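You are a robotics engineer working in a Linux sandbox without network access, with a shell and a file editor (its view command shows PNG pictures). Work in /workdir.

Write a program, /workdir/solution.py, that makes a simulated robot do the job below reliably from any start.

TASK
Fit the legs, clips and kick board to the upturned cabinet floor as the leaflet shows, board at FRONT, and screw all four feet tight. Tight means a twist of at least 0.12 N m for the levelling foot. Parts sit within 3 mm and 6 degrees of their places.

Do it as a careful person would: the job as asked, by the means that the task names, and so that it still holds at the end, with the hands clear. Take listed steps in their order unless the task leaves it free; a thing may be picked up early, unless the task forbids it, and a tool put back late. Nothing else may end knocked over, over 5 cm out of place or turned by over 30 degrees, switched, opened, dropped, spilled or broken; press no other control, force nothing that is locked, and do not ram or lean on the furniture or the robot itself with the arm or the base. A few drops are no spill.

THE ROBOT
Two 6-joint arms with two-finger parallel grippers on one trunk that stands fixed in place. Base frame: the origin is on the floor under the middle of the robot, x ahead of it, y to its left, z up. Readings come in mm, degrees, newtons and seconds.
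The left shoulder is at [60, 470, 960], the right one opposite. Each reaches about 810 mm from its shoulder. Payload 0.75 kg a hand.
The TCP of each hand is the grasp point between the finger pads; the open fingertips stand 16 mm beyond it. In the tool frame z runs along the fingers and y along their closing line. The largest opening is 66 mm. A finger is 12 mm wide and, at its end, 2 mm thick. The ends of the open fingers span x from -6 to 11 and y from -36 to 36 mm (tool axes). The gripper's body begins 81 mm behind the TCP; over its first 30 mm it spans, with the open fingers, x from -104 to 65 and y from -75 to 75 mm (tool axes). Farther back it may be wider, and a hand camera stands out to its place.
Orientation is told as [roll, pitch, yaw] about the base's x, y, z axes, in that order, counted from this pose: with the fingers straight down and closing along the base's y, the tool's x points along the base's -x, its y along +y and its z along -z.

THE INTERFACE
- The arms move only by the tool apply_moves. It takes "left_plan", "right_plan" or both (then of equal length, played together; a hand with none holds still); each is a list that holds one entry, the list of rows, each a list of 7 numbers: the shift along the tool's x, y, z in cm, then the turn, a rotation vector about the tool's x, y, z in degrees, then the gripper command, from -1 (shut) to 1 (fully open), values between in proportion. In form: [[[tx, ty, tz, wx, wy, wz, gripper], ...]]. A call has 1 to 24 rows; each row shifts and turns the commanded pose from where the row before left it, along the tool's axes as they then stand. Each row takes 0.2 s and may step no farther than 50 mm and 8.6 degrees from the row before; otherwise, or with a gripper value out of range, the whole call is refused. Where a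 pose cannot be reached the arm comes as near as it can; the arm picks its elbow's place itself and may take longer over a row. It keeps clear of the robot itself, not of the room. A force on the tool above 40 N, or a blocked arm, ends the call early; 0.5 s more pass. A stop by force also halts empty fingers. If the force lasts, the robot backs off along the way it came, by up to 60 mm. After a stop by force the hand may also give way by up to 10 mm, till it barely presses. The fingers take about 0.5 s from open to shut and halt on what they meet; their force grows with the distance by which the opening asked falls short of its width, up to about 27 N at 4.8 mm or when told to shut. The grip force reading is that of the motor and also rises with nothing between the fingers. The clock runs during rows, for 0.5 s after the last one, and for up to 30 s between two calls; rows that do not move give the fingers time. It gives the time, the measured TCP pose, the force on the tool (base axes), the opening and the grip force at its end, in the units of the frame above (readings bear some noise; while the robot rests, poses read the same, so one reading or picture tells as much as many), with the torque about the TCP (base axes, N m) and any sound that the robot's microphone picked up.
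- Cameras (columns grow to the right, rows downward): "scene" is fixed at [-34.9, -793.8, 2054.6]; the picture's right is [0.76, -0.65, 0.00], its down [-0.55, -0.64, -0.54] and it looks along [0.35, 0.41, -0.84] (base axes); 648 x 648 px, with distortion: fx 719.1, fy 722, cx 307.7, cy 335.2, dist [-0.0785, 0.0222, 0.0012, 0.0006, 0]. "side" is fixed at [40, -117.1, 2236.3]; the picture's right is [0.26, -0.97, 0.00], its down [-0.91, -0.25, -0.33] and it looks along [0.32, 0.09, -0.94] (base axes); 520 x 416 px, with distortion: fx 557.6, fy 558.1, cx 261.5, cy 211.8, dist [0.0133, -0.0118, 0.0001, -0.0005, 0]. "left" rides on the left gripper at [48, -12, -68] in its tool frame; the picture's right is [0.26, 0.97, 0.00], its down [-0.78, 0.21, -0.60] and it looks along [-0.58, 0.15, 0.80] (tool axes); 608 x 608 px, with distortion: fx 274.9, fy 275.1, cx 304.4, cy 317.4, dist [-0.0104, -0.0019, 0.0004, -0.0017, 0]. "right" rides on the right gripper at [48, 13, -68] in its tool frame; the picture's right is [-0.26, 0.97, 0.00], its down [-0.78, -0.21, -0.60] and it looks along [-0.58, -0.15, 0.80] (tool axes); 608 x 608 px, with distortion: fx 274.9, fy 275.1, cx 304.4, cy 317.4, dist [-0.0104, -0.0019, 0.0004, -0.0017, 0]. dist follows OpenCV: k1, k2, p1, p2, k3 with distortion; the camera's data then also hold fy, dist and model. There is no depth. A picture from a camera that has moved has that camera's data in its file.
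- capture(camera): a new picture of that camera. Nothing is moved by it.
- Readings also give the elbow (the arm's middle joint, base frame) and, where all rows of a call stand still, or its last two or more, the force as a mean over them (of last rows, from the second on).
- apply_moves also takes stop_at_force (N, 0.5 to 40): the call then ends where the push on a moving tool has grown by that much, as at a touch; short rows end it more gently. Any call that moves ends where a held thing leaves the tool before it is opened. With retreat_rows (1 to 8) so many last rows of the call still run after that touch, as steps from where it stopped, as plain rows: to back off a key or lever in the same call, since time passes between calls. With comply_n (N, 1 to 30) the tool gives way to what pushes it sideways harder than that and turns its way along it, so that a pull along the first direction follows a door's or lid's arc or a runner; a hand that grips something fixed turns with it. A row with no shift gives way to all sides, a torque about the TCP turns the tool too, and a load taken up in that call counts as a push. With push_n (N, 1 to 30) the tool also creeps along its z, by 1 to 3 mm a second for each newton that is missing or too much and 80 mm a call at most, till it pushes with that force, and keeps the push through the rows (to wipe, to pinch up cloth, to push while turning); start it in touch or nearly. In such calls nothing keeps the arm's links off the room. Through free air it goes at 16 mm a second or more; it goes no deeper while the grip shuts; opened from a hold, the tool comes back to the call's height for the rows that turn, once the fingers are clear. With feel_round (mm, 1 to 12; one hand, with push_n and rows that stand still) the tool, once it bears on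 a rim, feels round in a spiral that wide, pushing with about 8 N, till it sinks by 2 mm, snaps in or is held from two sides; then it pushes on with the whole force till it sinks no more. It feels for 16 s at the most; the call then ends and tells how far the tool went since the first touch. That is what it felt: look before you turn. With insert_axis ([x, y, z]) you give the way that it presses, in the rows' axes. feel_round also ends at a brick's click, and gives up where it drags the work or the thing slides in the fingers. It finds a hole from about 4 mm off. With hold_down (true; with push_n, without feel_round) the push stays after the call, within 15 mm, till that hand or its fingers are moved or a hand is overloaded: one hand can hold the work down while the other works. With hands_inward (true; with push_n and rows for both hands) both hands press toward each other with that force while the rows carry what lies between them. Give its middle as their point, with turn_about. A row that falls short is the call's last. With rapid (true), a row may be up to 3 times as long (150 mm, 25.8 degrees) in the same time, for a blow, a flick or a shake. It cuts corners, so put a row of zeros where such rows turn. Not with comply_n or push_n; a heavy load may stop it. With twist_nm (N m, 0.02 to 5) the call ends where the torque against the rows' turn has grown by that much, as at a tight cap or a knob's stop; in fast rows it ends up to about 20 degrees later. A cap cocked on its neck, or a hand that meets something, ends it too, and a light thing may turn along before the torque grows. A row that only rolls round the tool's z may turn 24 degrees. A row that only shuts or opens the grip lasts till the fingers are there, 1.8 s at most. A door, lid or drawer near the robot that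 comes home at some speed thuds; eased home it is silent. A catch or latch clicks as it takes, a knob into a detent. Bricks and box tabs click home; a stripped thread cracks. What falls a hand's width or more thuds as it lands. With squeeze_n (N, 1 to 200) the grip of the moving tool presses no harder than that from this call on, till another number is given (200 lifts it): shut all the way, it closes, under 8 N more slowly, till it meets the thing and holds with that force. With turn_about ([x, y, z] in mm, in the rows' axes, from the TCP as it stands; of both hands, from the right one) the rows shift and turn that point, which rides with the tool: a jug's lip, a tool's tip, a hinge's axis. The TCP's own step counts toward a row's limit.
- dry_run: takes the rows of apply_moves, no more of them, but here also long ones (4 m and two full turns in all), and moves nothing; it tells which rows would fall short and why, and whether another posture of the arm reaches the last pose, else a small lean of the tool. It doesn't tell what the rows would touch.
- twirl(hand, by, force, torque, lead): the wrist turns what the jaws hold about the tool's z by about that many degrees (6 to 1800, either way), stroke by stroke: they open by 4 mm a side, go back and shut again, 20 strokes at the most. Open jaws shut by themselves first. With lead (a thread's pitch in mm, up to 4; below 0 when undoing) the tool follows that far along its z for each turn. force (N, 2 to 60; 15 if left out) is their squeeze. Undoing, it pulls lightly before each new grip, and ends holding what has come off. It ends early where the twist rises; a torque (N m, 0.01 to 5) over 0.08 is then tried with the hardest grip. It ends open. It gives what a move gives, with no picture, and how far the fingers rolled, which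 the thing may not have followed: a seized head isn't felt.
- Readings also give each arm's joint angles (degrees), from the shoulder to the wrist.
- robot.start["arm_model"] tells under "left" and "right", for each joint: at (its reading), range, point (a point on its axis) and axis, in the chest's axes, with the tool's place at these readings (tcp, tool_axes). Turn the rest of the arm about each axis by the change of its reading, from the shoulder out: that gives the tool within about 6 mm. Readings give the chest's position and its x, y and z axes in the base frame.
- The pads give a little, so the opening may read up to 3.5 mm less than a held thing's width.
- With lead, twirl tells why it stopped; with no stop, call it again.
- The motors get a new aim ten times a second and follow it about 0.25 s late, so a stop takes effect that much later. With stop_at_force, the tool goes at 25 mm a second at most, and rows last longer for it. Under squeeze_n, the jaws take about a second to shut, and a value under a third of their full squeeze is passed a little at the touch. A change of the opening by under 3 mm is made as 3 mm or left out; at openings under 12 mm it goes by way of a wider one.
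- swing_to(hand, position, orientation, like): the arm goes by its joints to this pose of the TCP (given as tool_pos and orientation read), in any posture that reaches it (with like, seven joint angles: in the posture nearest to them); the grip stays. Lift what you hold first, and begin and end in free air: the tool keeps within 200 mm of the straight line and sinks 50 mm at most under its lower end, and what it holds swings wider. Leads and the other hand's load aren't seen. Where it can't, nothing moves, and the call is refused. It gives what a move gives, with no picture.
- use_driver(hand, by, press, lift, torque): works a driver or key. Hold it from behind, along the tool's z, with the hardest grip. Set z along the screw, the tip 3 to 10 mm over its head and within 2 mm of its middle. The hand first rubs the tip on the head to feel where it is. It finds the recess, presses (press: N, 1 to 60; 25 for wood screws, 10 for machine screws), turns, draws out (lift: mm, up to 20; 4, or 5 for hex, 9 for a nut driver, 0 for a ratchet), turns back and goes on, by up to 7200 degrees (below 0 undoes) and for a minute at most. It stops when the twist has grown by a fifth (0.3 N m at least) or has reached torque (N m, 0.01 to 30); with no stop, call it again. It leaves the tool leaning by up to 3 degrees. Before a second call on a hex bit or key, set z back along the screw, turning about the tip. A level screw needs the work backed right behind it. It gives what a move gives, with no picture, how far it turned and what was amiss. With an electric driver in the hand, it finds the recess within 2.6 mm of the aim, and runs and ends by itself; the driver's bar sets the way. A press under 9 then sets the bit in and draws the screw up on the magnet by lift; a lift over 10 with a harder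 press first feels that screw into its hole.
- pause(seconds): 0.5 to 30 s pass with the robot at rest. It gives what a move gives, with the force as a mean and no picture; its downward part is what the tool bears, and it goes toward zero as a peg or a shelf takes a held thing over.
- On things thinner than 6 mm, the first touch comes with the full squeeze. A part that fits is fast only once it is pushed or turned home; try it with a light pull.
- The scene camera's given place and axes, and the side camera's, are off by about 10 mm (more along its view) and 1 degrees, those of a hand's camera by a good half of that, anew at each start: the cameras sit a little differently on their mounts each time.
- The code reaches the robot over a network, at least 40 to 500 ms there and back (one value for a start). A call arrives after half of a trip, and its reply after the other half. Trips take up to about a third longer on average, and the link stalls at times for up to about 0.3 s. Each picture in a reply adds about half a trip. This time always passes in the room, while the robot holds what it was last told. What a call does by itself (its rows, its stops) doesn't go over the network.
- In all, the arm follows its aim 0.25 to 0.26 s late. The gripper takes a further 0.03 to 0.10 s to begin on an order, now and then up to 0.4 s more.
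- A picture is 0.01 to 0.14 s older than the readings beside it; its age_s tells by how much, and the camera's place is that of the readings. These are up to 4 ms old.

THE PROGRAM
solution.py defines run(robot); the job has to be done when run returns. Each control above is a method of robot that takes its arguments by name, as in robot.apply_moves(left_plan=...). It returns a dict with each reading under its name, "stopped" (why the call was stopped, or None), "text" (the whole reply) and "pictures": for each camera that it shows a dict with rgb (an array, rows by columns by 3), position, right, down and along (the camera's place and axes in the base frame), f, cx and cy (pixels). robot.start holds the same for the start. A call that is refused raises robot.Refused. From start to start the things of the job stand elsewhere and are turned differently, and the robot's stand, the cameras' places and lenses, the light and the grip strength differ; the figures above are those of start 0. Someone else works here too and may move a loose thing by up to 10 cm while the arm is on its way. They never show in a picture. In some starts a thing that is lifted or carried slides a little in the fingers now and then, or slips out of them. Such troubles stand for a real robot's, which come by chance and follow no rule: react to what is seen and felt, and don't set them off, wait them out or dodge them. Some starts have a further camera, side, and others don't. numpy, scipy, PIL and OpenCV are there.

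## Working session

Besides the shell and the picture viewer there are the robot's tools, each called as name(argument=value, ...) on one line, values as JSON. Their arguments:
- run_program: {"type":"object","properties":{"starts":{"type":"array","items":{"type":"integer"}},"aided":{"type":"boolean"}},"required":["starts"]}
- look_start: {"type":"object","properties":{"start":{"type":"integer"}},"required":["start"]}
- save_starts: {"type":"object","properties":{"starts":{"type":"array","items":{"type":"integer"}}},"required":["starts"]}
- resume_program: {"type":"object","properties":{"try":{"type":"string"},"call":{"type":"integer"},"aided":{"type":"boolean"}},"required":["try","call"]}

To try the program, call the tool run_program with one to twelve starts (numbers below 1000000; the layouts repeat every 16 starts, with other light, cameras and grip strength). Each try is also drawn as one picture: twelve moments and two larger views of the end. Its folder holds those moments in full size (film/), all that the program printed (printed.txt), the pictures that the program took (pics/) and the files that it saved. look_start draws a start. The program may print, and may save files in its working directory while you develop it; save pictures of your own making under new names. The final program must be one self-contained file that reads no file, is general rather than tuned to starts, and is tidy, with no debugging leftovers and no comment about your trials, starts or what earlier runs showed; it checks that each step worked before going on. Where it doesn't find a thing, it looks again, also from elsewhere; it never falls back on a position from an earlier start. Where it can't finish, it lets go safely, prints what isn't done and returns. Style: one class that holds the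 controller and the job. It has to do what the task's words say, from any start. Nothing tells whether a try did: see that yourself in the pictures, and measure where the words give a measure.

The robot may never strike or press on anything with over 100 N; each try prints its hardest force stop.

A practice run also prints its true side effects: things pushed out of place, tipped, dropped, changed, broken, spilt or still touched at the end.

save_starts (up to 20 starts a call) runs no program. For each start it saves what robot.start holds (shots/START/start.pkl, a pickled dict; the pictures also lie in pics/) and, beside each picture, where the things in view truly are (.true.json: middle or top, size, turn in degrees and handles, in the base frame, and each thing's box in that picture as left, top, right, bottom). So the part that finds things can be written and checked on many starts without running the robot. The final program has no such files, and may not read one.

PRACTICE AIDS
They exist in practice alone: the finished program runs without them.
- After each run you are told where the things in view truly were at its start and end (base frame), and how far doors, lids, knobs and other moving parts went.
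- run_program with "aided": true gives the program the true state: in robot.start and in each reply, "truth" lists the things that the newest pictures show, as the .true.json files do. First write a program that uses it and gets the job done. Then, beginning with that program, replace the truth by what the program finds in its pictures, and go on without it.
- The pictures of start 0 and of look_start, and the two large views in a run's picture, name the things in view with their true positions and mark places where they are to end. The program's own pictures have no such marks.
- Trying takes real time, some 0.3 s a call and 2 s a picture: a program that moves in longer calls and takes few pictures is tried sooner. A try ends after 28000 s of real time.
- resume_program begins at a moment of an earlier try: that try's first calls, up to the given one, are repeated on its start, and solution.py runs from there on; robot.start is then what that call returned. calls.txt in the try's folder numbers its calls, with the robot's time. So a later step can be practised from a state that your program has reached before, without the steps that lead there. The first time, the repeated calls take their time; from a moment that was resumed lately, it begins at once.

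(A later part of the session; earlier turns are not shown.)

```bash
cd /workdir; cat src/50* src/60*
```

```text
    # ------------------------------------------------------------ moving

    def note(self, arm, reply):
        self.reading = reply
        self.moved_to(arm, self.read_pose(arm.side))

    def width(self, arm):
        return self.reading[arm.side + '_width']

    def slack(self, arm, q, sense=0, push=0):
        """By how much the joints' aims must lead them: against sag, friction and a push down."""
        lever = levers(arm.shoulder, q, 120)
        lead = SAG * lever + (FRICTION + FRICTION_BY_LOAD * np.abs(lever)) * sense
        weight = PARTS[arm.held.kind].weight if arm.held else 0
        return lead + (push - weight) * levers(arm.shoulder, q) / STIFFNESS

    def command_for(self, arm, aim):
        T = forward(arm.shoulder, aim)
        return pose(T[:3, 3] + arm.trim[:3], twist(arm.trim)[:3, :3] @ T[:3, :3])

    def take_over(self, arm):
        """Makes the commanded pose known by commanding the pose that the arm has."""
        T = self.command_for(arm, arm.q + self.slack(arm, arm.q))
        angles = Rotation.from_matrix(T[:3, :3] @ FINGERS_DOWN).as_euler('xyz', degrees=True)
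        arm.command = T
        try:
            self.note(arm, self.robot.swing_to(hand=arm.side, position=T[:3, 3].tolist(),
                                               orientation=angles.tolist()))
        except self.robot.Refused:
            arm.command = self.read_pose(arm.side)

    def send(self, arm, steps, halts=0, **options):
        """Commands pairs of joint aims (None: as before) and finger opening; tells why, if the robot
        broke off. A stretched arm goes slowly, and goes on if its own friction reads as a force."""
        rows, owners, arm.parked = [], [], False
        for owner, (aim, opening) in enumerate(steps):
            start, goal = arm.command, arm.command if aim is None else self.command_for(arm, aim)
            step, pace = untwist(inv(start) @ goal), 49 if aim is None else np.interp(aim[2], (38, 62), (12, 49))
            count = int(max(np.linalg.norm(step[:3]) / pace, np.linalg.norm(step[3:]) / 8.5)) + 1
            for k in range(1, count + 1):
                T = between(start, goal, k / count)
                row = untwist(inv(arm.command) @ T) / (10, 10, 10, 1, 1, 1)
                rows.append(row.tolist() + [float(2 * opening / FULL_OPENING - 1)])
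                owners.append(owner)
                arm.command, arm.opening = T, opening
        for k in range(0, len(rows), 24):
            self.note(arm, self.robot.apply_moves(**{arm.side + '_plan': [rows[k:k + 24]]}, **options))
            stopped = self.reading['stopped'] or ''
            why = stopped or next((key for key in self.reading if 'out of reach' in key), '')
            if why:
                self.take_over(arm)
            self.check_grip(arm)
            row = re.search(r'row (\d+)', stopped)
            if row and halts < 8 and ('left the tool' in stopped or 'force' in stopped and arm.q[2] < 58):
                return self.send(arm, steps[owners[max(k + int(row[1]) - 2, 0)]:], halts + 1, **options)
            if stopped and 'torque grew' not in stopped:
                raise Setback(stopped.split(';')[0])
            if why:
                return why
        return ''

    def check_grip(self, arm):
        thing = arm.held
        if thing and self.width(arm) < PARTS[thing.kind].widths[0]:
            arm.held, thing.doubt = None, 1
            self.forget(thing)
            raise Setback(f'a {thing.kind} slipped out of the fingers')

    def aims(self, arm, path, push=0):
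        """Aims that lead the joints along a path, and the way that each joint went last."""
        aims, start, sense = [], arm.q, np.zeros(6)
        for q in path:
            going = np.abs(q - start) > 0.04
            sense, start = np.where(going, np.sign(q - start), sense), np.where(going, q, start)
            aims.append(q + self.slack(arm, q, sense, push))
        return aims, sense

    def follow(self, arm, path, opening=None, push=0, **options):
        """Moves along joint positions and rests at the last; the fingers open first."""
        opening = arm.opening if opening is None else opening
        aims = [arm.q + self.slack(arm, arm.q)] * 3 * (opening > arm.opening) + self.aims(arm, path, push)[0]
        aims += [None, path[-1] + self.slack(arm, path[-1])]
        return self.send(arm, [(aim, opening) for aim in aims], **options)

    def line(self, arm, start, goal, step=30):
        """Joint positions along a straight move of the tool."""
        move = untwist(inv(start) @ goal)
        count = int(max(np.linalg.norm(move[:3]) / step, np.linalg.norm(move[3:]) / 6)) + 1
        return [self.joints_for(arm, between(start, goal, k / count)) for k in range(1, count + 1)]

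    def arc(self, arm, start, goal):
        """Joint positions along a move in which all joints turn evenly."""
        poses = [forward(arm.shoulder, q) for q in np.linspace(start, goal, 9)]
        steps = np.array([untwist(inv(A) @ B) for A, B in zip(poses, poses[1:])])
        longest = 8 * np.linalg.norm(steps.reshape(-1, 2, 3), axis=2).max(0)
        count = int(max(*longest / (40, 7), np.abs(goal - start).max() / 12)) + 1
        return list(np.linspace(start, goal, count + 1)[1:])

    def relax(self, arm):
        """Takes the push off whatever the hand touches."""
        self.send(arm, [(arm.q + self.slack(arm, arm.q), arm.opening), (None, arm.opening)])

    def set_fingers(self, arm, opening, rows=3, **options):
        self.send(arm, [(None, opening)] * rows, **options)

    def check_reach(self, arm, T):
        if np.linalg.norm(self.true_tool(arm, self.joints_for(arm, T))[:3, 3] - T[:3, 3]) > 3:
            raise Setback('the hand cannot reach the place')

    def shift(self, arm, T, step=30, **options):
        return self.follow(arm, self.line(arm, self.pose_of(arm), T, step), **options)

    def miss(self, arm, T):
        """How far the tool is from a pose: sideways, upward and in angle."""
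        now = self.pose_of(arm)
        return (np.linalg.norm(now[:2, 3] - T[:2, 3]), now[2, 3] - T[2, 3],
                np.linalg.norm(untwist(inv(now) @ T)[3:]))

    def dip(self, arm, start, T):
        """Joint positions that come down to a pose in the same way each time."""
        outward = unit((T[:3, 3] - arm.shoulder) * (1, 1, 0))
        above = pose(2.5 * np.cross((0, 0, 1), outward) + (0, 0, 7)) @ T
        there = self.line(arm, start, above, 10)
        return there + there[-1:] + self.line(arm, above, T, 4)

    def trim(self, arm, T):
        """Shifts the arm's commands by half of what the tool still lacks to a pose."""
        now = self.pose_of(arm)
        lack = np.r_[T[:3, 3] - now[:3, 3], untwist(T @ inv(now))[3:]]
        limit = np.array([6, 6, 6, 1.5, 1.5, 1.5])
        arm.trim = np.clip(arm.trim + 0.5 * np.clip(lack, -limit / 2, limit / 2), -limit, limit)

    def settle(self, arm, T, sideways=0.8, upward=2.0, angle=1.0):
        """Brings the soft joints truly to a pose: the same dip misses it alike each time."""
        self.check_reach(arm, T)
        for k, ease in enumerate((1, 1, 1, 1, 1.5, 2, 2.5, 3, 3.5)):
            if k > 1:
                self.trim(arm, T)
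            if k:
                self.follow(arm, self.dip(arm, self.pose_of(arm), T))
            log('   settle', np.array(self.miss(arm, T)), arm.trim)
            if (np.abs(self.miss(arm, T)) < np.multiply((sideways, upward, angle), ease)).all():
                return
        raise Setback('the hand is held up')

    def sink(self, arm, T):
        """Goes down to a pose in stages, so that anything in the way is met gently."""
        height = self.miss(arm, T)[1]
        for left in np.linspace(height, 0, int(abs(height) / 24) + 2)[1:]:
            self.shift(arm, raised(T, left), 10)
            if self.miss(arm, T)[1] > left + 6:
                self.shift(arm, raised(T, left), 10)
            if self.miss(arm, T)[1] > left + 6:
                raise Setback('something is in the way of the hand')

    def rise(self, arm, height):
        self.shift(arm, raised(self.pose_of(arm), height), 10)

    def press(self, arm, T, force):
        """Sinks to a pose and pushes there with about this force; gives the height that is left."""
        path = self.line(arm, self.pose_of(arm), T, 4)
        aims, sense = self.aims(arm, path)
        pushes = np.linspace(0, force, int(force / 3) + 2)[1:].tolist() + [force] * 2
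        aims += [path[-1] + self.slack(arm, path[-1], sense, push) for push in pushes]
        self.send(arm, [(aim, arm.opening) for aim in aims])
        log('   pressed', np.array(self.miss(arm, T)), self.reading[arm.side + '_force'])
        return self.miss(arm, T)[1]

    # ------------------------------------------------------------ seeing

    def capture(self, arm):
        view = read_picture(self.robot.capture(camera=arm.side)['pictures'][arm.side])
        view.read, view.opening = view.told @ inv(arm.told_mount), self.width(arm)
        return view

    def camera(self, arm):
        return self.pose_of(arm) @ arm.mount

    def scene(self, arm, things=None):
        back = inv(self.camera(arm))
        return [(thing.kind, back @ self.pose_of(thing)) for thing in (self.things if things is None else things)]

    def outline(self, arm, view, thing):
        """The thing's pose in the camera and its visible edges."""
        others = [other for other in self.things if other is not thing]
        scene = self.scene(arm, [thing] + others) + [('table', inv(self.camera(arm)) @ pose((0, 0, TABLE_Z)))]
        return scene[0][1], contour(view, scene, 0)

    def correct(self, arm, view, chosen):
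        """Moves all poses until the outlines of the chosen things fit, and notes how well they do."""
        size = len(self.covariance)
        change, spread, visible = np.zeros(size), self.covariance, []
        for thing in chosen:
            T, outline = self.outline(arm, view, thing)
            thing.points = 0
            if len(outline.points) < FEW_POINTS:
                continue
            J, E = twist_rows(edge_rows(view, T, outline, 1), T), self.errors_between(thing, arm)
            visible.append(Record(thing=thing, errors=E))
            S = E @ spread @ E.T
            if np.mean((J @ S * J).sum(1)) > 1.5 ** 2:
                step, support = align(view, T, outline, 2 * S)
                if support > 0.25:
                    A = 30 * J.T @ J / len(J)
                    gain = spread @ E.T @ np.linalg.solve(np.eye(6) + A @ S, A)
                    self.nudge(gain @ step)
                    change, spread = change + gain @ step, spread - gain @ E @ spread
        for k, reach in enumerate((4, 4, 3, 2.5, 2.5, 2.5)):
            information, pull = np.zeros((size, size)), np.zeros(size)
            for item, (_, T) in zip(visible, self.scene(arm, [item.thing for item in visible])):
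                if k % 3 == 0:
                    item.outline, item.thing.points = self.outline(arm, view, item.thing)[1], 0
                if len(item.outline.points) >= FEW_POINTS:
                    rows, E = edge_rows(view, T, item.outline, reach), item.errors
                    J = twist_rows(rows, T)
                    weighted = J.T * rows.weight * EDGE_WEIGHT
                    limit = np.linalg.inv(np.eye(6) + weighted @ J * SHAPE_SPREAD ** 2)
                    information += E.T @ limit @ weighted @ J @ E
                    pull -= E.T @ limit @ weighted @ rows.miss
                    item.thing.share, item.thing.points = rows.fits.mean(), len(J)
            spread = np.linalg.solve(np.eye(size) + self.covariance @ information, self.covariance)
            step = spread @ (pull + information @ change) - change
            self.nudge(step)
            change += step
        self.covariance = (spread + spread.T) / 2

    def fit(self, arm, view):
        """Corrects the filter by a picture, leaving out the things that don't fit it."""
        before, chosen, poor = self.snapshot(), self.things, []
        while True:
            self.correct(arm, view, chosen)
            worse = [(thing, thing.share, thing.points) for thing in chosen if self.missed(thing)]
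            if not worse:
                return
            chosen, poor = [thing for thing in chosen if self.seen(thing)], poor + worse
            self.restore(before)
            for thing in self.things:
                thing.points = 0
            for thing, share, points in poor:
                thing.share, thing.points = share, points

    def seen(self, thing):
        return thing.points > 0 and thing.share >= POOR_FIT

    def missed(self, thing):
        return thing.points > 0 and thing.share < POOR_FIT

    def merit(self, arm, view, thing):
        """Edge points that fit count for a pose, and those that don't count against it."""
        T, outline = self.outline(arm, view, thing)
        return (edge_rows(view, T, outline, 2.5).fits - 0.6).sum() if len(outline.points) else 0.0

    def best_turn(self, arm, view, thing):
        """Adds up, look by look, how well a part's edges fit at each turn about its own axis;
        gives the turn at which they fit clearly better, else 0."""
        start, angles, votes = thing.local, SPINS[thing.kind], thing.votes
        for k, angle in enumerate(angles):
            thing.local = start @ upright((0, 0, 0), angle)
            votes[k] += self.merit(arm, view, thing)
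        thing.local = start
        votes[:] = np.maximum(votes - votes.max(), -15)
        return wrapped(angles[np.argmax(votes)], PARTS[thing.kind].period) if votes[0] < -2 else 0

    def floor(self):
        """The height of the table or the panel at each cell of the grid."""
        height = np.full(GRID.shape[:2], TABLE_Z)
        for panel in self.all_of('panel'):
            local = apply(inv(self.pose_of(panel)), np.dstack([GRID, height]))
            height[(np.abs(local[..., :2]) < BOUNDS['panel'].high[:2]).all(2)] += PANEL_TOP
        return height

    def try_seed(self, arm, view, kind, T):
        """Adds a thing near pose T if its outline fits the picture there; a first board has a rest."""
        before, board = self.snapshot(), kind == 'board'
        thing = self.new_thing(kind, inv(self.pose_of(arm)) @ T, (3, 7 if board else 3, 3, 5, 5, 4), arm)
        self.loosen(thing, (0, 0, 25, 0, 0, 0), facing(T[:3, 3], self.camera(arm)[:3, 3]))
        self.loosen(thing, np.multiply((3, 3, 0, 0, 0, 8), not stands(T)))
        self.reparent(thing, None)
        self.lay(thing, T, 6 if board else 0.05)
        new = [thing]
        if board and not self.all_of('rest'):
            new.append(self.new_thing('rest', pose((0, 0, -REST_HEIGHT)), (1, 2, 0.1, 0, 0, 0.5), thing))
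            self.reparent(new[1], None)
            self.constrain(new[1], lambda U: [U[2, 3] - TABLE_Z], [0.1])
        prior = self.snapshot()
        self.correct(arm, view, new)
        turn = kind in SPINS and thing.points and thing.share > 0.25 and self.best_turn(arm, view, thing)
        if turn:
            turn += yaw_of(inv(T) @ thing.local)
            self.restore(prior)
            self.turn(thing, turn)
            self.correct(arm, view, new)
        log('    seed', kind, T[:2, 3], thing.share, thing.points)
        if thing.points >= 50 and thing.share > GOOD_FIT and (kind != 'foot' or self.like_foot(arm, view, thing)):
            thing.trust = thing.share
            return thing
        self.restore(before)

    def like_foot(self, arm, view, foot):
        """A foot's top is plain, but for the hollow that shows when it stands on its head."""
        T = self.pose_of(foot)
        top = np.vstack([ring(radius, [FOOT_HEIGHT * stands(T)], radius // 2 + 3) for radius in (3, 10, 17)])
        return abs(T[2, 2]) < 0.7 or is_plain(view, apply(inv(self.camera(arm)) @ T, top)) == stands(T)

    def find(self, arm, view, kinds):
        """Looks for more things of these kinds; each takes the place of one that was missed."""
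        likeness = likenesses(view, self.camera(arm))
        self.bare |= on_grid(view, self.camera(arm), likeness['table'], TABLE_Z, 0) > 0.7
        for kind in kinds:
            for T in self.candidates(arm, view, likeness, kind):
                if sum(thing.doubt == 0 for thing in self.all_of(kind)) >= COUNTS[kind] + (COUNTS[kind] > 1):
                    break
                thing = self.may_stand(kind, T) and self.try_seed(arm, view, kind, T)
                if thing:
                    self.welcome(thing)

    def suggested(self, arm, view, likeness, kind, stance):
        """The poses in this stance at which the colours suggest one more such thing."""
        known = [thing for thing in self.things if thing.doubt == 0 and (thing.kind != 'panel' or kind == 'board')]
        leaflets = [('leaflet', T @ LEAFLET) for _, T in self.scene(arm, self.all_of('panel'))]
        mask = covered(view, self.scene(arm, known) + leaflets) & (kind != 'panel')
        masked = {material: np.where(mask, UNSEEN, image) for material, image in likeness.items()}
        floor = np.full(GRID.shape[:2], TABLE_Z) if kind in ('panel', 'board') else self.floor()
        return seeds(view, self.camera(arm), masked, kind, floor, stance)[:COUNTS[kind] + 2]

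    def candidates(self, arm, view, likeness, kind):
        """Poses at which to try such a thing: standing, and after a setback also at its empty seats
        and fallen near where one was lost."""
        for T in self.suggested(arm, view, likeness, kind, np.eye(4)):
            yield raised(T, REST_HEIGHT * (kind == 'board'))
        troubled = [step for step in self.steps if step.failures and self.all_of('panel')]
        for step in troubled:
            if step.kind == kind and step.thing is None:
                yield self.pose_of(self.panel) @ step.place
        for stance in FALLEN[kind].poses if troubled and kind in FALLEN else ():
            for T in self.suggested(arm, view, likeness, kind, stance) if kind in self.lacking() else ():
                if np.linalg.norm(T[:2, 3] - self.lost_at) < 400:
                    yield T
                    yield T @ inv(stance) @ upright((0, 0, 0), 180) @ stance

    def may_stand(self, kind, T):
        """Whether a thing can be there: not inside another one, and over the table, whose far
        part may be lost in glare."""
        middle = apply(T, [(0, 0, 30 if T[2, 3] > TABLE_Z + PANEL_TOP + 2 and stands(T) else 12)])
        inside = [gaps(thing.kind, self.pose_of(thing), middle)[0] < 8 for thing in self.things
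                  if thing.doubt == 0 and thing.kind != 'rest' and (thing.kind == kind or not thing.fitted)]
        margin = max(cv2.pointPolygonTest(self.table(), (middle[0, 0] - back, middle[0, 1]), True) for back in (0, 150))
        return kind == 'panel' or (margin > -10 or kind == 'clip') and not any(inside)

    def welcome(self, thing):
        """Lets a newly found thing replace the nearest one of its kind that was missed."""
        T = self.pose_of(thing)
        rivals = sorted(((np.linalg.norm(self.pose_of(other)[:2, 3] - T[:2, 3]), k, other)
                         for k, other in enumerate(self.all_of(thing.kind)) if other.doubt and not other.fitted))
        if rivals and (rivals[0][0] < 30 or len(self.all_of(thing.kind)) > COUNTS[thing.kind]):
            for child in self.things:
                if child.parent is rivals[0][2]:
                    child.parent = thing
            self.forget(rivals[0][2])

    def reconsider(self, arm, view, prior, thing, gain, change):
        """Fits the picture anew after a change to the prior, which stays if the thing gains that much."""
        unchanged, merit = self.snapshot(), self.merit(arm, view, thing)
        self.restore(prior)
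        change()
        changed = self.snapshot()
        self.fit(arm, view)
        log('    again', thing.kind, gain, merit, self.merit(arm, view, thing), thing.share)
        if self.seen(thing) and thing.share > 0.55 and self.merit(arm, view, thing) > merit + gain:
            return changed
        self.restore(unchanged)
        return prior

    def study(self, arm, view, search=()):
        """Takes in a picture: follows the things that moved a little and looks for those that are gone."""
        self.moved_to(arm, view.read)
        hide_fingers(view, arm.mount, view.opening)
        loose = [thing for thing in self.things if not thing.fitted]
        for thing in loose:
            self.loosen(thing, *((HELD, self.pose_of(arm)) if thing is arm.held else (AT_REST,)))
        prior = self.snapshot()
        self.fit(arm, view)
        for thing in loose:
            sure = thing.kind != 'leg' and thing is arm.held or thing.kind == 'clip' and thing.share > 0.85
            if thing.kind in SPINS and thing.points and not sure:
                turn = self.best_turn(arm, view, thing)
                if turn:
                    prior = self.reconsider(arm, view, prior, thing, -1, lambda: self.turn(thing, turn))
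            moves = [(0.85, 0.1, SUNK, None), (0.55, 0.3, SLID, self.pose_of(arm))]
            for share, gain, *move in moves if thing is arm.held else [(GOOD_FIT, 0.15, PUSHED, None)]:
                if thing.points >= 30 and thing.share < share:
                    prior = self.reconsider(arm, view, prior, thing, gain * max(thing.points, 45),
                                            lambda: self.loosen(thing, *move))
        for thing in self.things:
            if self.seen(thing):
                thing.doubt = 0
                thing.trust += min(thing.points / 200, 0.4) * (thing.share - thing.trust)
            elif thing.points >= 40 and np.linalg.norm(self.scene(arm, [thing])[0][1][:3, 3]) < 330:
                thing.doubt, self.lost_at = thing.doubt + 1, self.pose_of(thing)[:2, 3]
        gone = {thing.kind for thing in loose if thing.doubt and thing.points and thing is not arm.held}
        kinds = [kind for kind in COUNTS if kind in gone or kind in search]
        if kinds:
            self.find(arm, view, kinds)
        for thing in loose:
            if thing.doubt > 3 and thing.kind in PARTS and thing is not arm.held:
                self.forget(thing)

    def look(self, arm, search=()):
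        view = self.capture(arm)
        self.study(arm, view, search)
        return view
```

```bash
cd /workdir; cat src/70*
```

```text
    # ------------------------------------------------------------ planning

    def obstacles(self, without=None):
        return ([(thing.kind, self.pose_of(thing)) for thing in self.things if thing is not without]
                + [('table', pose((0, 0, TABLE_Z)))]
                + [('leaflet', self.pose_of(panel) @ LEAFLET) for panel in self.all_of('panel')])

    def room(self, arm, tools, opening, obstacles, load=()):
        """The gaps that the hand and the points of its load leave to each obstacle at each pose."""
        points = np.vstack([hand_points(opening), np.reshape(load, (-1, 3))])
        cloud = (points @ tools[:, :3, :3].transpose(0, 2, 1) + tools[:, None, :3, 3]).reshape(-1, 3)
        return np.array([gaps(kind, T, cloud).reshape(len(tools), -1).min(1) for kind, T in obstacles])

    def strain(self, arm, tools, tilt):
        """A cost for each tool pose: of nearing the joints' limits, of a twisted wrist, of another tilt."""
        e, fingers = arm.errors, tools[:, :3, 2]
        q = inverse(arm.shoulder + e[:3], tools @ inv(twist(e[12:18]))) - e[3:9] - (0, e[9], e[10], 0, 0, 0)
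        spare = np.minimum(q - JOINT_LOW, JOINT_HIGH - q) / JOINT_EASE
        outward = unit((tools[:, :3, 3] - HAND * fingers - arm.shoulder) * (1, 1, 0))
        twisted = np.degrees(np.arccos((np.cross(tools[:, :3, 1], (0, 0, 1)) * outward).sum(1).clip(-1, 1)))
        tilted = np.degrees(np.arccos(-fingers[:, 2].clip(-1, 1)))
        cost = (5 * np.exp(-spare.clip(-1)).sum(1) + (twisted / 50) ** 2 + ((tilted - tilt) / 20) ** 2
                + (tools[:, 2, 1] / 0.15) ** 2)
        return np.where((spare.min(1) > -0.5) & (twisted < 150), cost, np.inf)

    def grips_of(self, thing):
        return (PARTS if stands(self.pose_of(thing)) else FALLEN)[thing.kind].grips

    def grip_costs(self, arm, thing, T, rough=False):
        """The cost of each grip on the thing at pose T; a rough one leaves the surroundings out."""
        part, own = PARTS[thing.kind], self.grips_of(thing)
        tools = T @ own.poses
        cost = np.full(tools.shape[:2], np.inf)
        usable = (tools[..., 2, 2] < -0.45) & (np.abs(tools[..., 2, 1]) < 0.2)
        cost[usable] = self.strain(arm, tools[usable], part.tilt)
        usable = cost < 20
        if usable.any() and not rough:
            room = self.room(arm, tools[usable], part.opening, self.obstacles(thing))
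            around = self.room(arm, tools[usable], part.opening, [(thing.kind, T)])[0]
            cost[usable] += np.where((room.min(0) > 3) & (around > 3), crowding(room), np.inf)
        return np.where(usable, cost + own.cost, np.inf)

    def family_costs(self, thing, T, rough=False):
        """For both arms, the least cost among grips that differ only by a turn that doesn't matter."""
        costs = np.array([self.grip_costs(arm, thing, T, rough) for arm in self.arms])
        if not stands(T):
            costs[:] = costs.min(1, keepdims=True)
        return costs.reshape(2, 360 // PARTS[thing.kind].period, -1).min(1)

    def table(self):
        """The outline of the table as far as it was seen bare."""
        bare = cv2.morphologyEx(self.bare, cv2.MORPH_OPEN, np.ones((7, 7), np.uint8))
        count, labels = cv2.connectedComponents(cv2.dilate(bare, np.ones((9, 9), np.uint8)))
        widest = np.argmax(np.bincount(labels[bare > 0], minlength=count))
        corners = [apply(self.pose_of(panel), HULLS['panel'])[:, :2] for panel in self.all_of('panel')]
        points = np.vstack([GRID[(labels == widest) & (bare > 0)], GRID[50, 230], *corners])
        return cv2.convexHull(points.astype(np.float32))

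    def spots(self, thing):
        """Poses on the panel and on the table at which the thing would stand firmly, or lie if it isn't upright."""
        panel, table, here = self.pose_of(self.panel), self.table(), self.pose_of(thing)
        base = block([0], (-50, 50), [0]) if thing.kind == 'board' else np.zeros((1, 3))
        stances = [(np.eye(4), PARTS[thing.kind].yaws, 20, base)]
        if not stands(here):
            stances.append((FALLEN[thing.kind].poses[0], range(0, 360, 30), 40, block((-30, 30), [0], [0])))
        elif PARTS[thing.kind].period == 360:
            stances.append((np.eye(4), [yaw_of(inv(panel) @ here)], 20, base))
        for stance, yaws, pace, base in stances:
            for spot in (upright(p, yaw) for p in block(range(-205, 120, pace), range(-340, 341, pace), [0])
                         for yaw in yaws):
                if (np.abs(apply(spot, base)) <= (118 if thing.kind == 'board' else 108, 125, 0)).all():
                    yield panel @ raised(spot, PANEL_TOP) @ stance
                elif all(cv2.pointPolygonTest(table, p[:2].tolist(), True) > 30 for p in apply(panel @ spot, base)):
                    yield panel @ spot @ stance

    def is_free(self, thing, T, reserved=()):
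        hull = apply(T, HULLS[thing.kind])
        hull[:, 2] = hull[:, 2].clip(hull[:, 2].min() + 8)
        return all(gaps(kind, other, hull).min() > 6 for kind, other in self.obstacles(thing) + list(reserved))

    def plan_route(self, thing, goal):
        """The first carry on the thing's best way to the goal, which may lead over spots between."""
        places, own = [self.pose_of(thing), goal], self.grips_of(thing)
        costs = np.array([self.family_costs(thing, T) for T in places])
        costs[1] += np.resize(8.0 * own.blind, costs.shape[2])
        if costs[0].min() < np.inf and costs.sum(0).min() >= DETOUR + 2 * costs.min((1, 2)).sum():
            places += self.spots(thing)
            costs = np.array(list(costs) + [self.family_costs(thing, T, True) + 1.5 for T in places[2:]])
        costs, checked = costs.reshape(len(places), -1), {0, 1}
        while True:
            cost, choice, route = cheapest_route(costs)
            if cost == np.inf:
                return Record(cost=cost)
            if checked.issuperset(route):
                break
            k = next(k for k in route if k not in checked)
            costs[k] = self.family_costs(thing, places[k]).ravel() if self.is_free(thing, places[k]) else np.inf
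            checked.add(k)
        side, family = divmod(choice, costs.shape[1] // 2)
        families = costs.shape[1] // 2 if stands(places[0]) else len(own.cost)
        alike = self.grip_costs(self.arms[side], thing, places[0]).reshape(-1, families)[:, family % families]
        grip = own.poses.reshape(-1, families, 4, 4)[np.argmin(alike), family % families]
        return Record(cost=cost, arm=self.arms[side], grip=grip, spot=places[route[0]] if route else None)

    def hold_costs(self, arm, places):
        """The cost of bringing the thing in the hand to each of these poses."""
        part, tools = PARTS[arm.held.kind], np.array(places) @ inv(arm.held.local)
        cost = self.strain(arm, tools, np.degrees(np.arccos(-tools[:, 2, 2].clip(-1, 1))))
        usable = cost < 30
        if usable.any():
            room = self.room(arm, tools[usable], part.opening, self.obstacles(arm.held))
            cost[usable] += np.where(room.min(0) > 1, crowding(room), np.inf)
        return np.where(cost < 30, cost, np.inf)

    def best_like(self, arm, place):
        """Of the poses on the panel that are as good as this one, the best for the thing in the hand,
        and its cost; on its side, the thing is to lie between level fingers."""
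        closing = np.degrees(np.arctan2(*arm.held.local[1, :2]))
        turns = range(0, 360, PARTS[arm.held.kind].period) if stands(place) else (closing, closing + 180)
        alike = np.array([place @ upright((0, 0, 0), turn) for turn in turns])
        cost = self.hold_costs(arm, self.pose_of(self.panel) @ alike)
        return alike[np.argmin(cost)], cost.min()

    def plan_view(self, point, things):
        """The arm and its pose from which most is seen of these things around a point."""
        best, view = Record(cost=np.inf), read_picture(self.robot.start['pictures']['left'])
        hide_fingers(view, self.arms[0].mount, FULL_OPENING)
        for arm in self.arms:
            bearing = np.degrees(np.arctan2(*(point - arm.shoulder)[1::-1]))
            tools = np.array([hand_pose(point, bearing + turn, tilt) @ pose((-12, 0, -distance))
                              for turn in (-60, -30, 0, 30, 60) for tilt in (0, 15, 30, 45) for distance in (75, 115)])
            room = self.room(arm, tools, FULL_OPENING, self.obstacles())
            costs = np.where(room.min(0) > 12, self.strain(arm, tools, 20), np.inf) + arm.parked
            for cost, tool in zip(costs[costs < 6], tools[costs < 6]):
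                back = inv(tool @ arm.mount)
                scene = [(thing.kind, back @ self.pose_of(thing)) for thing in things + self.things]
                cost += sum(400 / (10 + len(contour(view, scene, i).points)) for i in range(len(things)))
                if cost < best.cost:
                    best = Record(cost=cost, arm=arm, tool=tool)
        return best

    def plan_strokes(self, foot):
        """The arm, its grip on the foot and the widest good range of headings for turning it."""
        axis = upright(apply(self.pose_of(self.panel), (*foot.local[:2, 3], FOOT_END)))
        best = Record(cost=np.inf)
        for arm in self.arms:
            costs = self.grip_costs(arm, foot, axis)
            for span in range(2, 15):
                windows = np.array([np.roll(costs, k, 0) for k in range(span + 1)])
                total = (windows.max(0) + windows.mean(0)) / 2 + 45 / span
                first, variant = np.unravel_index(np.argmin(total), total.shape)
                if total[first, variant] < best.cost:
                    best = Record(cost=total[first, variant], arm=arm, first=10 * first, span=10 * span,
                                  grip=PARTS['foot'].grips.poses[0, variant])
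        return best

    def travel(self, arm, goal, opening=None):
        """Goes up, across at the lowest height that clears everything, and down to the goal."""
        start, obstacles = self.pose_of(arm), self.obstacles(arm.held)
        load = apply(arm.held.local, HULLS[arm.held.kind]) if arm.held else ()
        for height in np.arange(min(start[2, 3], goal[2, 3]), TABLE_Z + 330, 15).tolist() + [TABLE_Z + 330]:
            up, over = (raised(T, max(0, height - T[2, 3])) for T in (start, goal))
            corner = self.joints_for(arm, up)
            across = self.arc(arm, corner, self.joints_for(arm, over))
            tools = np.array([self.true_tool(arm, q) for q in [corner] + across])
            if self.room(arm, tools, FULL_OPENING, obstacles, load).min() > 22:
                break
        rise = self.line(arm, start, up) + [corner] if up[2, 3] > start[2, 3] else []
        sink = [across[-1]] + self.line(arm, over, goal) if over[2, 3] > goal[2, 3] else []
        arm.trim = np.zeros(6)
        self.follow(arm, rise + across + sink, opening)
```

```bash
cd /workdir; cat src/80*
```

```text
    # ------------------------------------------------------------ finding the parts

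    def park(self, arm):
        if not arm.parked:
            self.travel(arm, hand_pose((260, 450 * arm.outward, 1040), 0, 0))
            arm.parked = True

    def use(self, arm):
        for other in self.arms:
            if other is not arm:
                self.park(other)

    def view_from(self, arm, position, heading, tilt):
        self.use(arm)
        self.travel(arm, hand_pose(np.multiply(position, (1, arm.outward, 1)), heading * arm.outward, tilt),
                    FULL_OPENING)
        return self.capture(arm)

    def lacking(self):
        return [kind for kind, count in COUNTS.items()
                if sum(thing.fitted or not thing.doubt for thing in self.all_of(kind)) < count]

    def survey(self):
        """Finds where each hand's camera truly sits, and what is on the table."""
        for arm in self.arms:
            self.take_over(arm)
        for arm in self.arms:
            views = [self.view_from(arm, *SURVEY[0])]
            self.set_fingers(arm, 0)
            shut = self.capture(arm)
            self.set_fingers(arm, FULL_OPENING)
            views += [self.view_from(arm, *place) for place in SURVEY[1:]]
            arm.mount, share = calibrate_mount(views, shut, arm.told_mount)
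            log('mount', arm.side, untwist(inv(arm.told_mount) @ arm.mount), share)
            for view in views:
                self.study(arm, view, self.lacking() or ['clip'])
            self.moved_to(arm, self.read_pose(arm.side))

    def search(self, needed):
        """Looks for lacking parts around where one was last missed, and everywhere for a needed one."""
        def remoteness(arm, place):
            return np.linalg.norm(np.multiply(place[0][:2], (1, arm.outward)) + (30, 0) - self.lost_at) + 60 * arm.parked

        places = sorted(((arm, place) for arm in self.arms for place in SEARCH), key=lambda pair: remoteness(*pair))
        fresh, self.sought_at = self.lost_at is not self.sought_at, self.lost_at
        for k, (arm, place) in enumerate(places):
            if not set(self.lacking()) & set(COUNTS if fresh and k < 4 else needed):
                return
            log('search', self.lacking())
            self.study(arm, self.view_from(arm, *place), self.lacking())

    # ------------------------------------------------------------ handling the parts

    def approach(self, arm, thing, grip):
        """Looks at the thing from above its grip; False if it isn't as the plan took it to be."""
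        part, planned = PARTS[thing.kind], self.pose_of(thing)
        self.use(arm)
        self.travel(arm, raised(planned @ grip, part.hover), part.opening)
        self.look(arm, ('leg', 'foot', 'clip'))
        if not (self.knows(thing) and self.seen(thing) and max(thing.share, thing.trust) > 0.56):
            thing.doubt, self.lost_at = thing.doubt + 1, planned[:2, 3]
            raise Setback(f'a {thing.kind} is not where it was')
        change, tool = untwist(inv(planned) @ self.pose_of(thing)), self.pose_of(thing) @ grip
        room = self.room(arm, tool[None], part.opening, self.obstacles(thing)).min()
        log('   approach', change, room)
        return np.linalg.norm(change[:3]) < 12 and np.linalg.norm(change[3:]) < 8 and room > 1.5

    def grasp(self, arm, thing, grip):
        """Takes hold of the thing from above its grip."""
        part, seen = PARTS[thing.kind], self.pose_of(thing)
        self.settle(arm, raised(seen @ grip, part.hover), 2.5, 8, 2)
        self.sink(arm, raised(seen @ grip, 5))
        self.look(arm)
        if self.missed(thing) or not self.knows(thing):
            raise Setback(f'a {thing.kind} is not between the fingers')
        if thing.kind == 'leg':
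            grip = upright((0, 0, 0), yaw_of(inv(self.pose_of(thing)) @ seen)) @ grip
        self.settle(arm, self.pose_of(thing) @ grip, 1.0, 1.5)
        self.set_fingers(arm, 0, squeeze_n=200)
        log('   width', self.width(arm), self.reading[arm.side + '_grasp_force'])
        if not part.widths[0] < self.width(arm) < part.widths[1]:
            self.forget(thing)
            raise Setback(f'the fingers did not close on a {thing.kind}')
        self.reparent(thing, arm)
        self.loosen(thing, (0.4, 2, 0.4, 1, 1, 1), self.pose_of(arm))
        ends = [(0, y, grip[2, 3]) for y in ((-40, 40) if thing.kind == 'board' else [0])]
        self.constrain(thing, lambda T: apply(T, ends)[:, 1], [0.4] * len(ends))
        arm.held, thing.fitted = thing, False

    def lift(self, arm):
        self.rise(arm, 12)
        self.look(arm)

    def tool_at(self, arm, place, height):
        """The tool's pose at which the thing in the hand is this high over a place on the panel."""
        return raised(self.pose_of(self.panel) @ place, height) @ inv(arm.held.local)

    def carry(self, arm, place, height):
        self.check_reach(arm, self.tool_at(arm, place, 0))
        self.travel(arm, self.tool_at(arm, place, height))
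        self.look(arm)

    def release(self, arm, height=30):
        thing = arm.held
        self.relax(arm)
        self.reparent(thing, self.panel)
        arm.held = None
        self.set_fingers(arm, PARTS[thing.kind].opening)
        self.loosen(thing, (0.7, 0.7, 1, 2, 2, 1.5))
        self.loosen(self.panel, (0.5, 0.5, 0, 0, 0, 0.2))
        self.rise(arm, height)

    def land(self, arm, place, push, slack):
        """Pushes the thing in the hand home and lets go; it may stop short if it sank in the fingers."""
        for force in (push, 2 * push + 3):
            left = self.press(arm, self.tool_at(arm, place, 0), force)
            if left < 2.5:
                break
        if left > slack:
            raise Setback(f'a {arm.held.kind} does not come down')
        self.loosen(arm.held, (0, 0, max(left, 0), 0, 0, 0))
        self.release(arm)

    def set_down(self, arm, spot):
        """Stands the thing in the hand at a spot that is given on the panel."""
        thing = arm.held
        self.carry(arm, spot, 20)
        self.settle(arm, self.tool_at(arm, spot, 8), 2, 4)
        self.land(arm, spot, 1, 16)
        self.lay(thing, spot)
        if apply(spot, HULLS[thing.kind])[:, 2].min() < PANEL_TOP / 2:
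            self.reparent(thing, None)
        self.look(arm)

    def put_aside(self, arm):
        """Stands the thing in the hand at a good spot nearby; if the grip doesn't allow that, lays it down."""
        def remoteness(spot):
            return np.linalg.norm(spot[:3, 3] - here) / 60 + 15 * (not stands(spot))

        here, panel, best = self.pose_of(arm.held)[:3, 3], self.pose_of(self.panel), Record(cost=np.inf)
        seats = [(step.kind, panel @ step.place) for step in self.steps]
        for spot in sorted(self.spots(arm.held), key=remoteness):
            if remoteness(spot) < best.cost and self.is_free(arm.held, spot, seats):
                place, cost = self.best_like(arm, inv(panel) @ spot)
                if cost + remoteness(spot) < best.cost:
                    best = Record(cost=cost + remoteness(spot), place=place)
        if best.cost == np.inf:
            raise Setback(f'there is no room for a {arm.held.kind}')
        self.set_down(arm, best.place)

    def offset(self, step, thing):
        """The step's place, turned as the thing is where that doesn't show, and the thing's twist from it."""
        T, period = inv(self.pose_of(self.panel)) @ self.pose_of(thing), PARTS[step.kind].period
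        place = step.place @ upright((0, 0, 0), period * round(yaw_of(T) / period) * (period < 360))
        return place, untwist(inv(place) @ T)

    def threaded(self, step, thing):
        """Whether the thing is past all that it may catch on, if not quite in the step's place."""
        return np.abs(self.offset(step, thing)[1][:3]).max() < 7 and stands(self.pose_of(thing))

    def choose(self, step):
        """The loose part that is easiest to bring to the step's place, with its first carry."""
        def rank(thing):
            T = self.pose_of(thing)
            here, there = self.family_costs(thing, T), self.family_costs(thing, goal)
            effort = min((here + there).min(), here.min() + min(there.min(), 100) + 2 * DETOUR)
            return gaps(thing.kind, T, goal[None, :3, 3])[0] > 30, stands(T), effort

        goal = self.pose_of(self.panel) @ step.place
        known = sorted(self.all_of(step.kind), key=lambda thing: (not thing.fitted, thing.doubt, -thing.trust))
        loose = [thing for thing in known[:COUNTS[step.kind]] if not (thing.fitted or thing.doubt)]
        for thing in sorted(loose, key=rank):
            plan = self.plan_route(thing, goal)
            if plan.cost < np.inf:
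                return thing, plan
        raise Setback(f'no {step.kind} can be brought to its place')

    def fetch(self, step):
        """Gets a part into a hand that can put it in; gives that arm and the pose to bring it to."""
        for _ in range(8):
            thing, plan = self.choose(step)
            log('plan', step.name, self.pose_of(thing)[:3, 3], plan.arm.side, plan.cost, 'tilt', np.degrees(np.arccos(-plan.grip[2, 2])), 'z', plan.grip[2, 3], None if plan.spot is None else untwist(inv(self.pose_of(self.panel)) @ plan.spot))
            place = step.place if plan.spot is None else inv(self.pose_of(self.panel)) @ plan.spot
            if self.approach(plan.arm, thing, plan.grip):
                self.grasp(plan.arm, thing, plan.grip)
                if plan.spot is None and self.threaded(step, thing):
                    return plan.arm, self.offset(step, thing)[0]
                self.lift(plan.arm)
                place, cost = self.best_like(plan.arm, place)
                log('   like', cost)
                if cost == np.inf:
                    self.put_aside(plan.arm)
                elif plan.spot is None:
                    return plan.arm, place
                else:
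                    self.set_down(plan.arm, place)
        raise Setback(f'no {step.kind} came to hand')

    def lower(self, arm, place, top, ahead):
        """Lowers the thing in the hand past a height at which it may catch, that far toward FRONT
        from its place; gives the place, turned as it went in."""
        part = PARTS[arm.held.kind]
        for x, y, turn in (retry for retry in RETRIES if part.wiggle or not retry[2]):
            aim = pose((1.7 * x - ahead, 1.7 * y, 0)) @ place @ upright((0, 0, 0), part.wiggle * turn)
            self.shift(arm, self.tool_at(arm, aim, top + 7), 10)
            self.look(arm)
            self.settle(arm, self.tool_at(arm, aim, top + 5), 0.6 + ahead / 4, 2.5, 0.5 if arm.held.kind == 'board' else 1)
            if any(self.press(arm, self.tool_at(arm, aim, top - 8), push) < 4 for push in (1, 6)):
                return place @ upright((0, 0, 0), part.wiggle * turn)
            self.relax(arm)
            self.loosen(self.panel, (0.5, 0.5, 0, 0, 0, 0.2))
            self.loosen(arm.held, (0.3, 0.1, 0.3, 0.3, 1, 0.3), self.pose_of(arm))
            self.loosen(arm.held, (0, 0, 1.5, 0, 0, 0))
        raise Setback(f'a {arm.held.kind} does not go in')

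    def in_place(self, step, thing):
        """Whether the thing was last seen in the step's place; if so, it counts as fitted there."""
        if not self.knows(thing) or thing.doubt:
            return False
        if thing.parent is not self.panel:
            self.reparent(thing, self.panel)
        (place, error), (sideways, upward, angle) = self.offset(step, thing), PARTS[step.kind].limits
        log('   offset', step.name, error, thing.share, thing.points)
        turned = np.linalg.norm(error[3:5] if step.kind in ('leg', 'foot') else error[3:])
        thing.fitted = np.linalg.norm(error[:2]) < sideways + 0.2 * step.failures and error[2] < upward and turned < angle
        if thing.fitted:
            self.constrain(thing, lambda T: untwist(inv(place) @ T), SEATED[step.kind])
        return thing.fitted

    def inspect(self, steps):
        """Takes a fresh look at the parts of these steps around each clip among them, and opens
        again the steps whose parts are out of place."""
        for step in steps:
            step.thing.fitted = False
            self.loosen(step.thing, DISTURBED[step.kind])
        for clip in [step for step in steps if step.kind == 'clip']:
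            things = [step.thing for step in steps if step is clip or step.kind != 'clip']
            plan = self.plan_view(apply(self.pose_of(self.panel) @ clip.place, (-EYE, 0, 14)), things)
            log('inspect', plan.arm.side, plan.cost)
            self.use(plan.arm)
            self.travel(plan.arm, plan.tool, FULL_OPENING)
            self.look(plan.arm)
        for step in steps:
            if not self.in_place(step, step.thing):
                step.thing, step.done = None, False

    def eyes_off(self):
        """By how much the eyes of both clips lie off their places."""
        return np.mean([apply(step.thing.local, (-EYE, 0, 0)) - apply(step.place, (-EYE, 0, 0))
                        for step in self.steps if step.kind == 'clip'], 0) * (1, 1, 0)

    def put_in(self, step):
        arm, place = self.fetch(step)
        thing, part = arm.held, PARTS[step.kind]
        checkpoint(self, 'held ' + step.name)
        if not self.threaded(step, thing):
            aim = pose(self.eyes_off()) @ place if step.kind == 'board' else place
            self.carry(arm, aim, part.catches[0][0] + 20)
            for catch in part.catches:
                aim = self.lower(arm, aim, *catch)
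            place = place if step.kind == 'board' else aim
        if self.miss(arm, self.tool_at(arm, place, 0))[1] > 14:
            self.sink(arm, self.tool_at(arm, place, 8))
        self.land(arm, place, part.push, part.slack)
        step.thing = thing
        if step.kind == 'board':
            self.inspect([other for other in self.steps if other.kind in ('clip', 'board')])
        else:
            self.loosen(thing, (0, 0, 4 if step.kind == 'foot' else 1, 0, 0, 0))
            self.look(arm)
            step.thing = thing if self.in_place(step, thing) else None
        if step.thing is None:
            raise Setback(f'the {step.name} does not sit right')

    def screw(self, step):
        """Turns a foot down in strokes until it is seen to be down and has stopped the hand twice."""
        foot, plan = step.thing, self.plan_strokes(step.thing)
        if plan.cost == np.inf:
            raise Setback(f'no hand can turn the {step.name}')
        arm, axis = plan.arm, step.place[:2, 3]
        log('strokes', arm.side, plan.cost, plan.first, plan.span, 'tilt', np.degrees(np.arccos(-plan.grip[2, 2])))

        def tool(turned, lead=0.0):
            middle = apply(self.pose_of(self.panel), (*axis, foot.local[2, 3] - lead * turned / 360))
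            return upright(middle, plan.first - turned) @ plan.grip

        def stroke(start, end, pace, lead=0.0):
            return [self.joints_for(arm, tool(angle, lead))
                    for angle in np.linspace(start, end, int(abs(end - start) / pace) + 2)[1:]]

        self.use(arm)
        self.travel(arm, raised(tool(0), 30), FULL_OPENING)
        self.look(arm)
        self.settle(arm, raised(tool(0), 30), 2.5, 8, 2)
        self.sink(arm, raised(tool(0), 3))
        self.look(arm)
        turned, idle, stops = 0, 0, 0
        while turned < 2200 and foot.doubt < 2:
            last = stops or foot.local[2, 3] < FOOT_END + 0.8 + PITCH * plan.span / 360
            self.settle(arm, tool(0), 1.5, 1.8, 3)
            self.set_fingers(arm, 0, 5, squeeze_n=TIGHTENING if last else RUNNING)
            log('   width', self.width(arm), self.reading[arm.side + '_grasp_force'])
            if abs(self.width(arm) - 50) > 5:
                break
            path = stroke(0, min(plan.span, 44) if stops else plan.span, 4 if last else 7, PITCH)
            stopped = 'torque grew' in self.follow(arm, path, push=1.5 if last else 2.5, twist_nm=TIGHT)
            angle = -wrapped(yaw_of(self.pose_of(arm) @ inv(tool(0))))
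            log('   stroke', angle, np.array(self.miss(arm, tool(angle))), self.width(arm), self.reading[arm.side + '_force'], self.reading[arm.side + '_ft_torque'])
            foot.local = raised(foot.local, -np.clip(foot.local[2, 3] - FOOT_END, 0, PITCH * angle / 360))
            self.follow(arm, stroke(angle, 0, 8)[:-1] + self.dip(arm, tool(0), tool(0)), FULL_OPENING)
            self.trim(arm, tool(0))
            self.loosen(foot, (0.1, 0.1, 0.6, 0.7, 0.7, 0), self.pose_of(self.panel) @ pose((*axis, SOCKET_TOP)))
            self.constrain(foot, lambda T: (*(T[:2, 3] - axis), *T[2, :2]), (2, 2, 0.04, 0.04))
            self.loosen(self.panel, (0.4, 0.4, 0, 0, 0, 0.3))
            self.look(arm)
            down = foot.local[2, 3] < FOOT_END + 1.2
            turned, idle, stops = turned + max(angle, 50), (idle + angle) * down, (stops + stopped) * down
            log('   foot', turned, foot.local[:3, 3], lean_of(foot.local), foot.share, stops, idle)
            if down and (stops > 1 or idle > 540) and np.linalg.norm(foot.local[:2, 3] - axis) < 4:
                self.rise(arm, 30)
                return
        raise Setback(f'the {step.name} does not come tight')

    # ------------------------------------------------------------ the job

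    def free(self, arm):
        """Empties a hand after a setback and lifts it clear; a part that is nearly in its place stays there."""
        if arm.held and any(self.threaded(step, arm.held) for step in self.steps if step.kind == arm.held.kind):
            self.release(arm)
        elif arm.held:
            self.put_aside(arm)
        elif not arm.parked:
            self.set_fingers(arm, max(arm.opening, min(self.width(arm) + 20, FULL_OPENING)))
            self.rise(arm, max(0, TABLE_Z + 150 - self.pose_of(arm)[2, 3]))

    def let_down(self, arm):
        """Lowers what is still in the hand until it bears on something, and lets go."""
        if arm.held:
            lowest = apply(self.pose_of(arm.held), HULLS[arm.held.kind])[:, 2].min()
            with suppress(Setback):
                self.sink(arm, raised(self.pose_of(arm), TABLE_Z - lowest))
            self.release(arm)

    def clear_board(self):
        """Takes the board out of its place, where it would be in the way of the parts below it."""
        step = next(step for step in self.steps if step.kind == 'board')
        for board in self.all_of('board'):
            if np.linalg.norm(self.offset(step, board)[1][:2]) < 20:
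                step.thing, step.done, board.fitted = None, False, False
                plan = self.plan_route(board, self.pose_of(board))
                if plan.cost == np.inf or not self.approach(plan.arm, board, plan.grip):
                    raise Setback('the board cannot be taken out')
                self.grasp(plan.arm, board, plan.grip)
                self.lift(plan.arm)
                self.put_aside(plan.arm)
                self.inspect([other for other in self.steps if other.kind == 'clip' and other.thing])

    def do(self, step):
        for arm in self.arms if step.failures else ():
            self.free(arm)
        self.search(('panel', step.kind))
        if not self.all_of('panel'):
            raise Setback('the panel is not found')
        if step.kind == 'clip':
            self.clear_board()
        if step.thing is None:
            self.put_in(step)
            checkpoint(self, step.name)
        if step.kind == 'foot':
            self.screw(step)
            checkpoint(self, 'tight ' + step.name)
        step.done = True
        if all(other.done for other in self.steps):
            self.inspect([other for other in self.steps if other.kind in DISTURBED])

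    def assemble(self):
        if not self.things:
            self.survey()
            self.search(COUNTS)
            checkpoint(self, 'surveyed')
        while not all(step.done for step in self.steps):
            step = next(step for step in self.steps if not step.done)
            try:
                self.do(step)
            except Setback as setback:
                step.failures += 1
                log('SETBACK', setback)
                if step.failures > 5:
                    raise

    def work(self):
        """Does the job; however that ends, the hands are left empty and clear."""
        try:
            self.assemble()
        except (Setback, self.robot.Refused) as reason:
            print(f'Gave up: {reason}.')
            for arm in self.arms:
                for action in (self.free, self.let_down):
                    with suppress(Setback, self.robot.Refused):
                        action(arm)
        for arm in self.arms:
            with suppress(Setback, self.robot.Refused):
                self.park(arm)
        undone = [step.name for step in self.steps if not step.done]
        print(f'Not done: {", ".join(undone)}.' if undone else 'All parts are in place and all feet are tight.')


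def run(robot):
    Fitter(robot).work()
```

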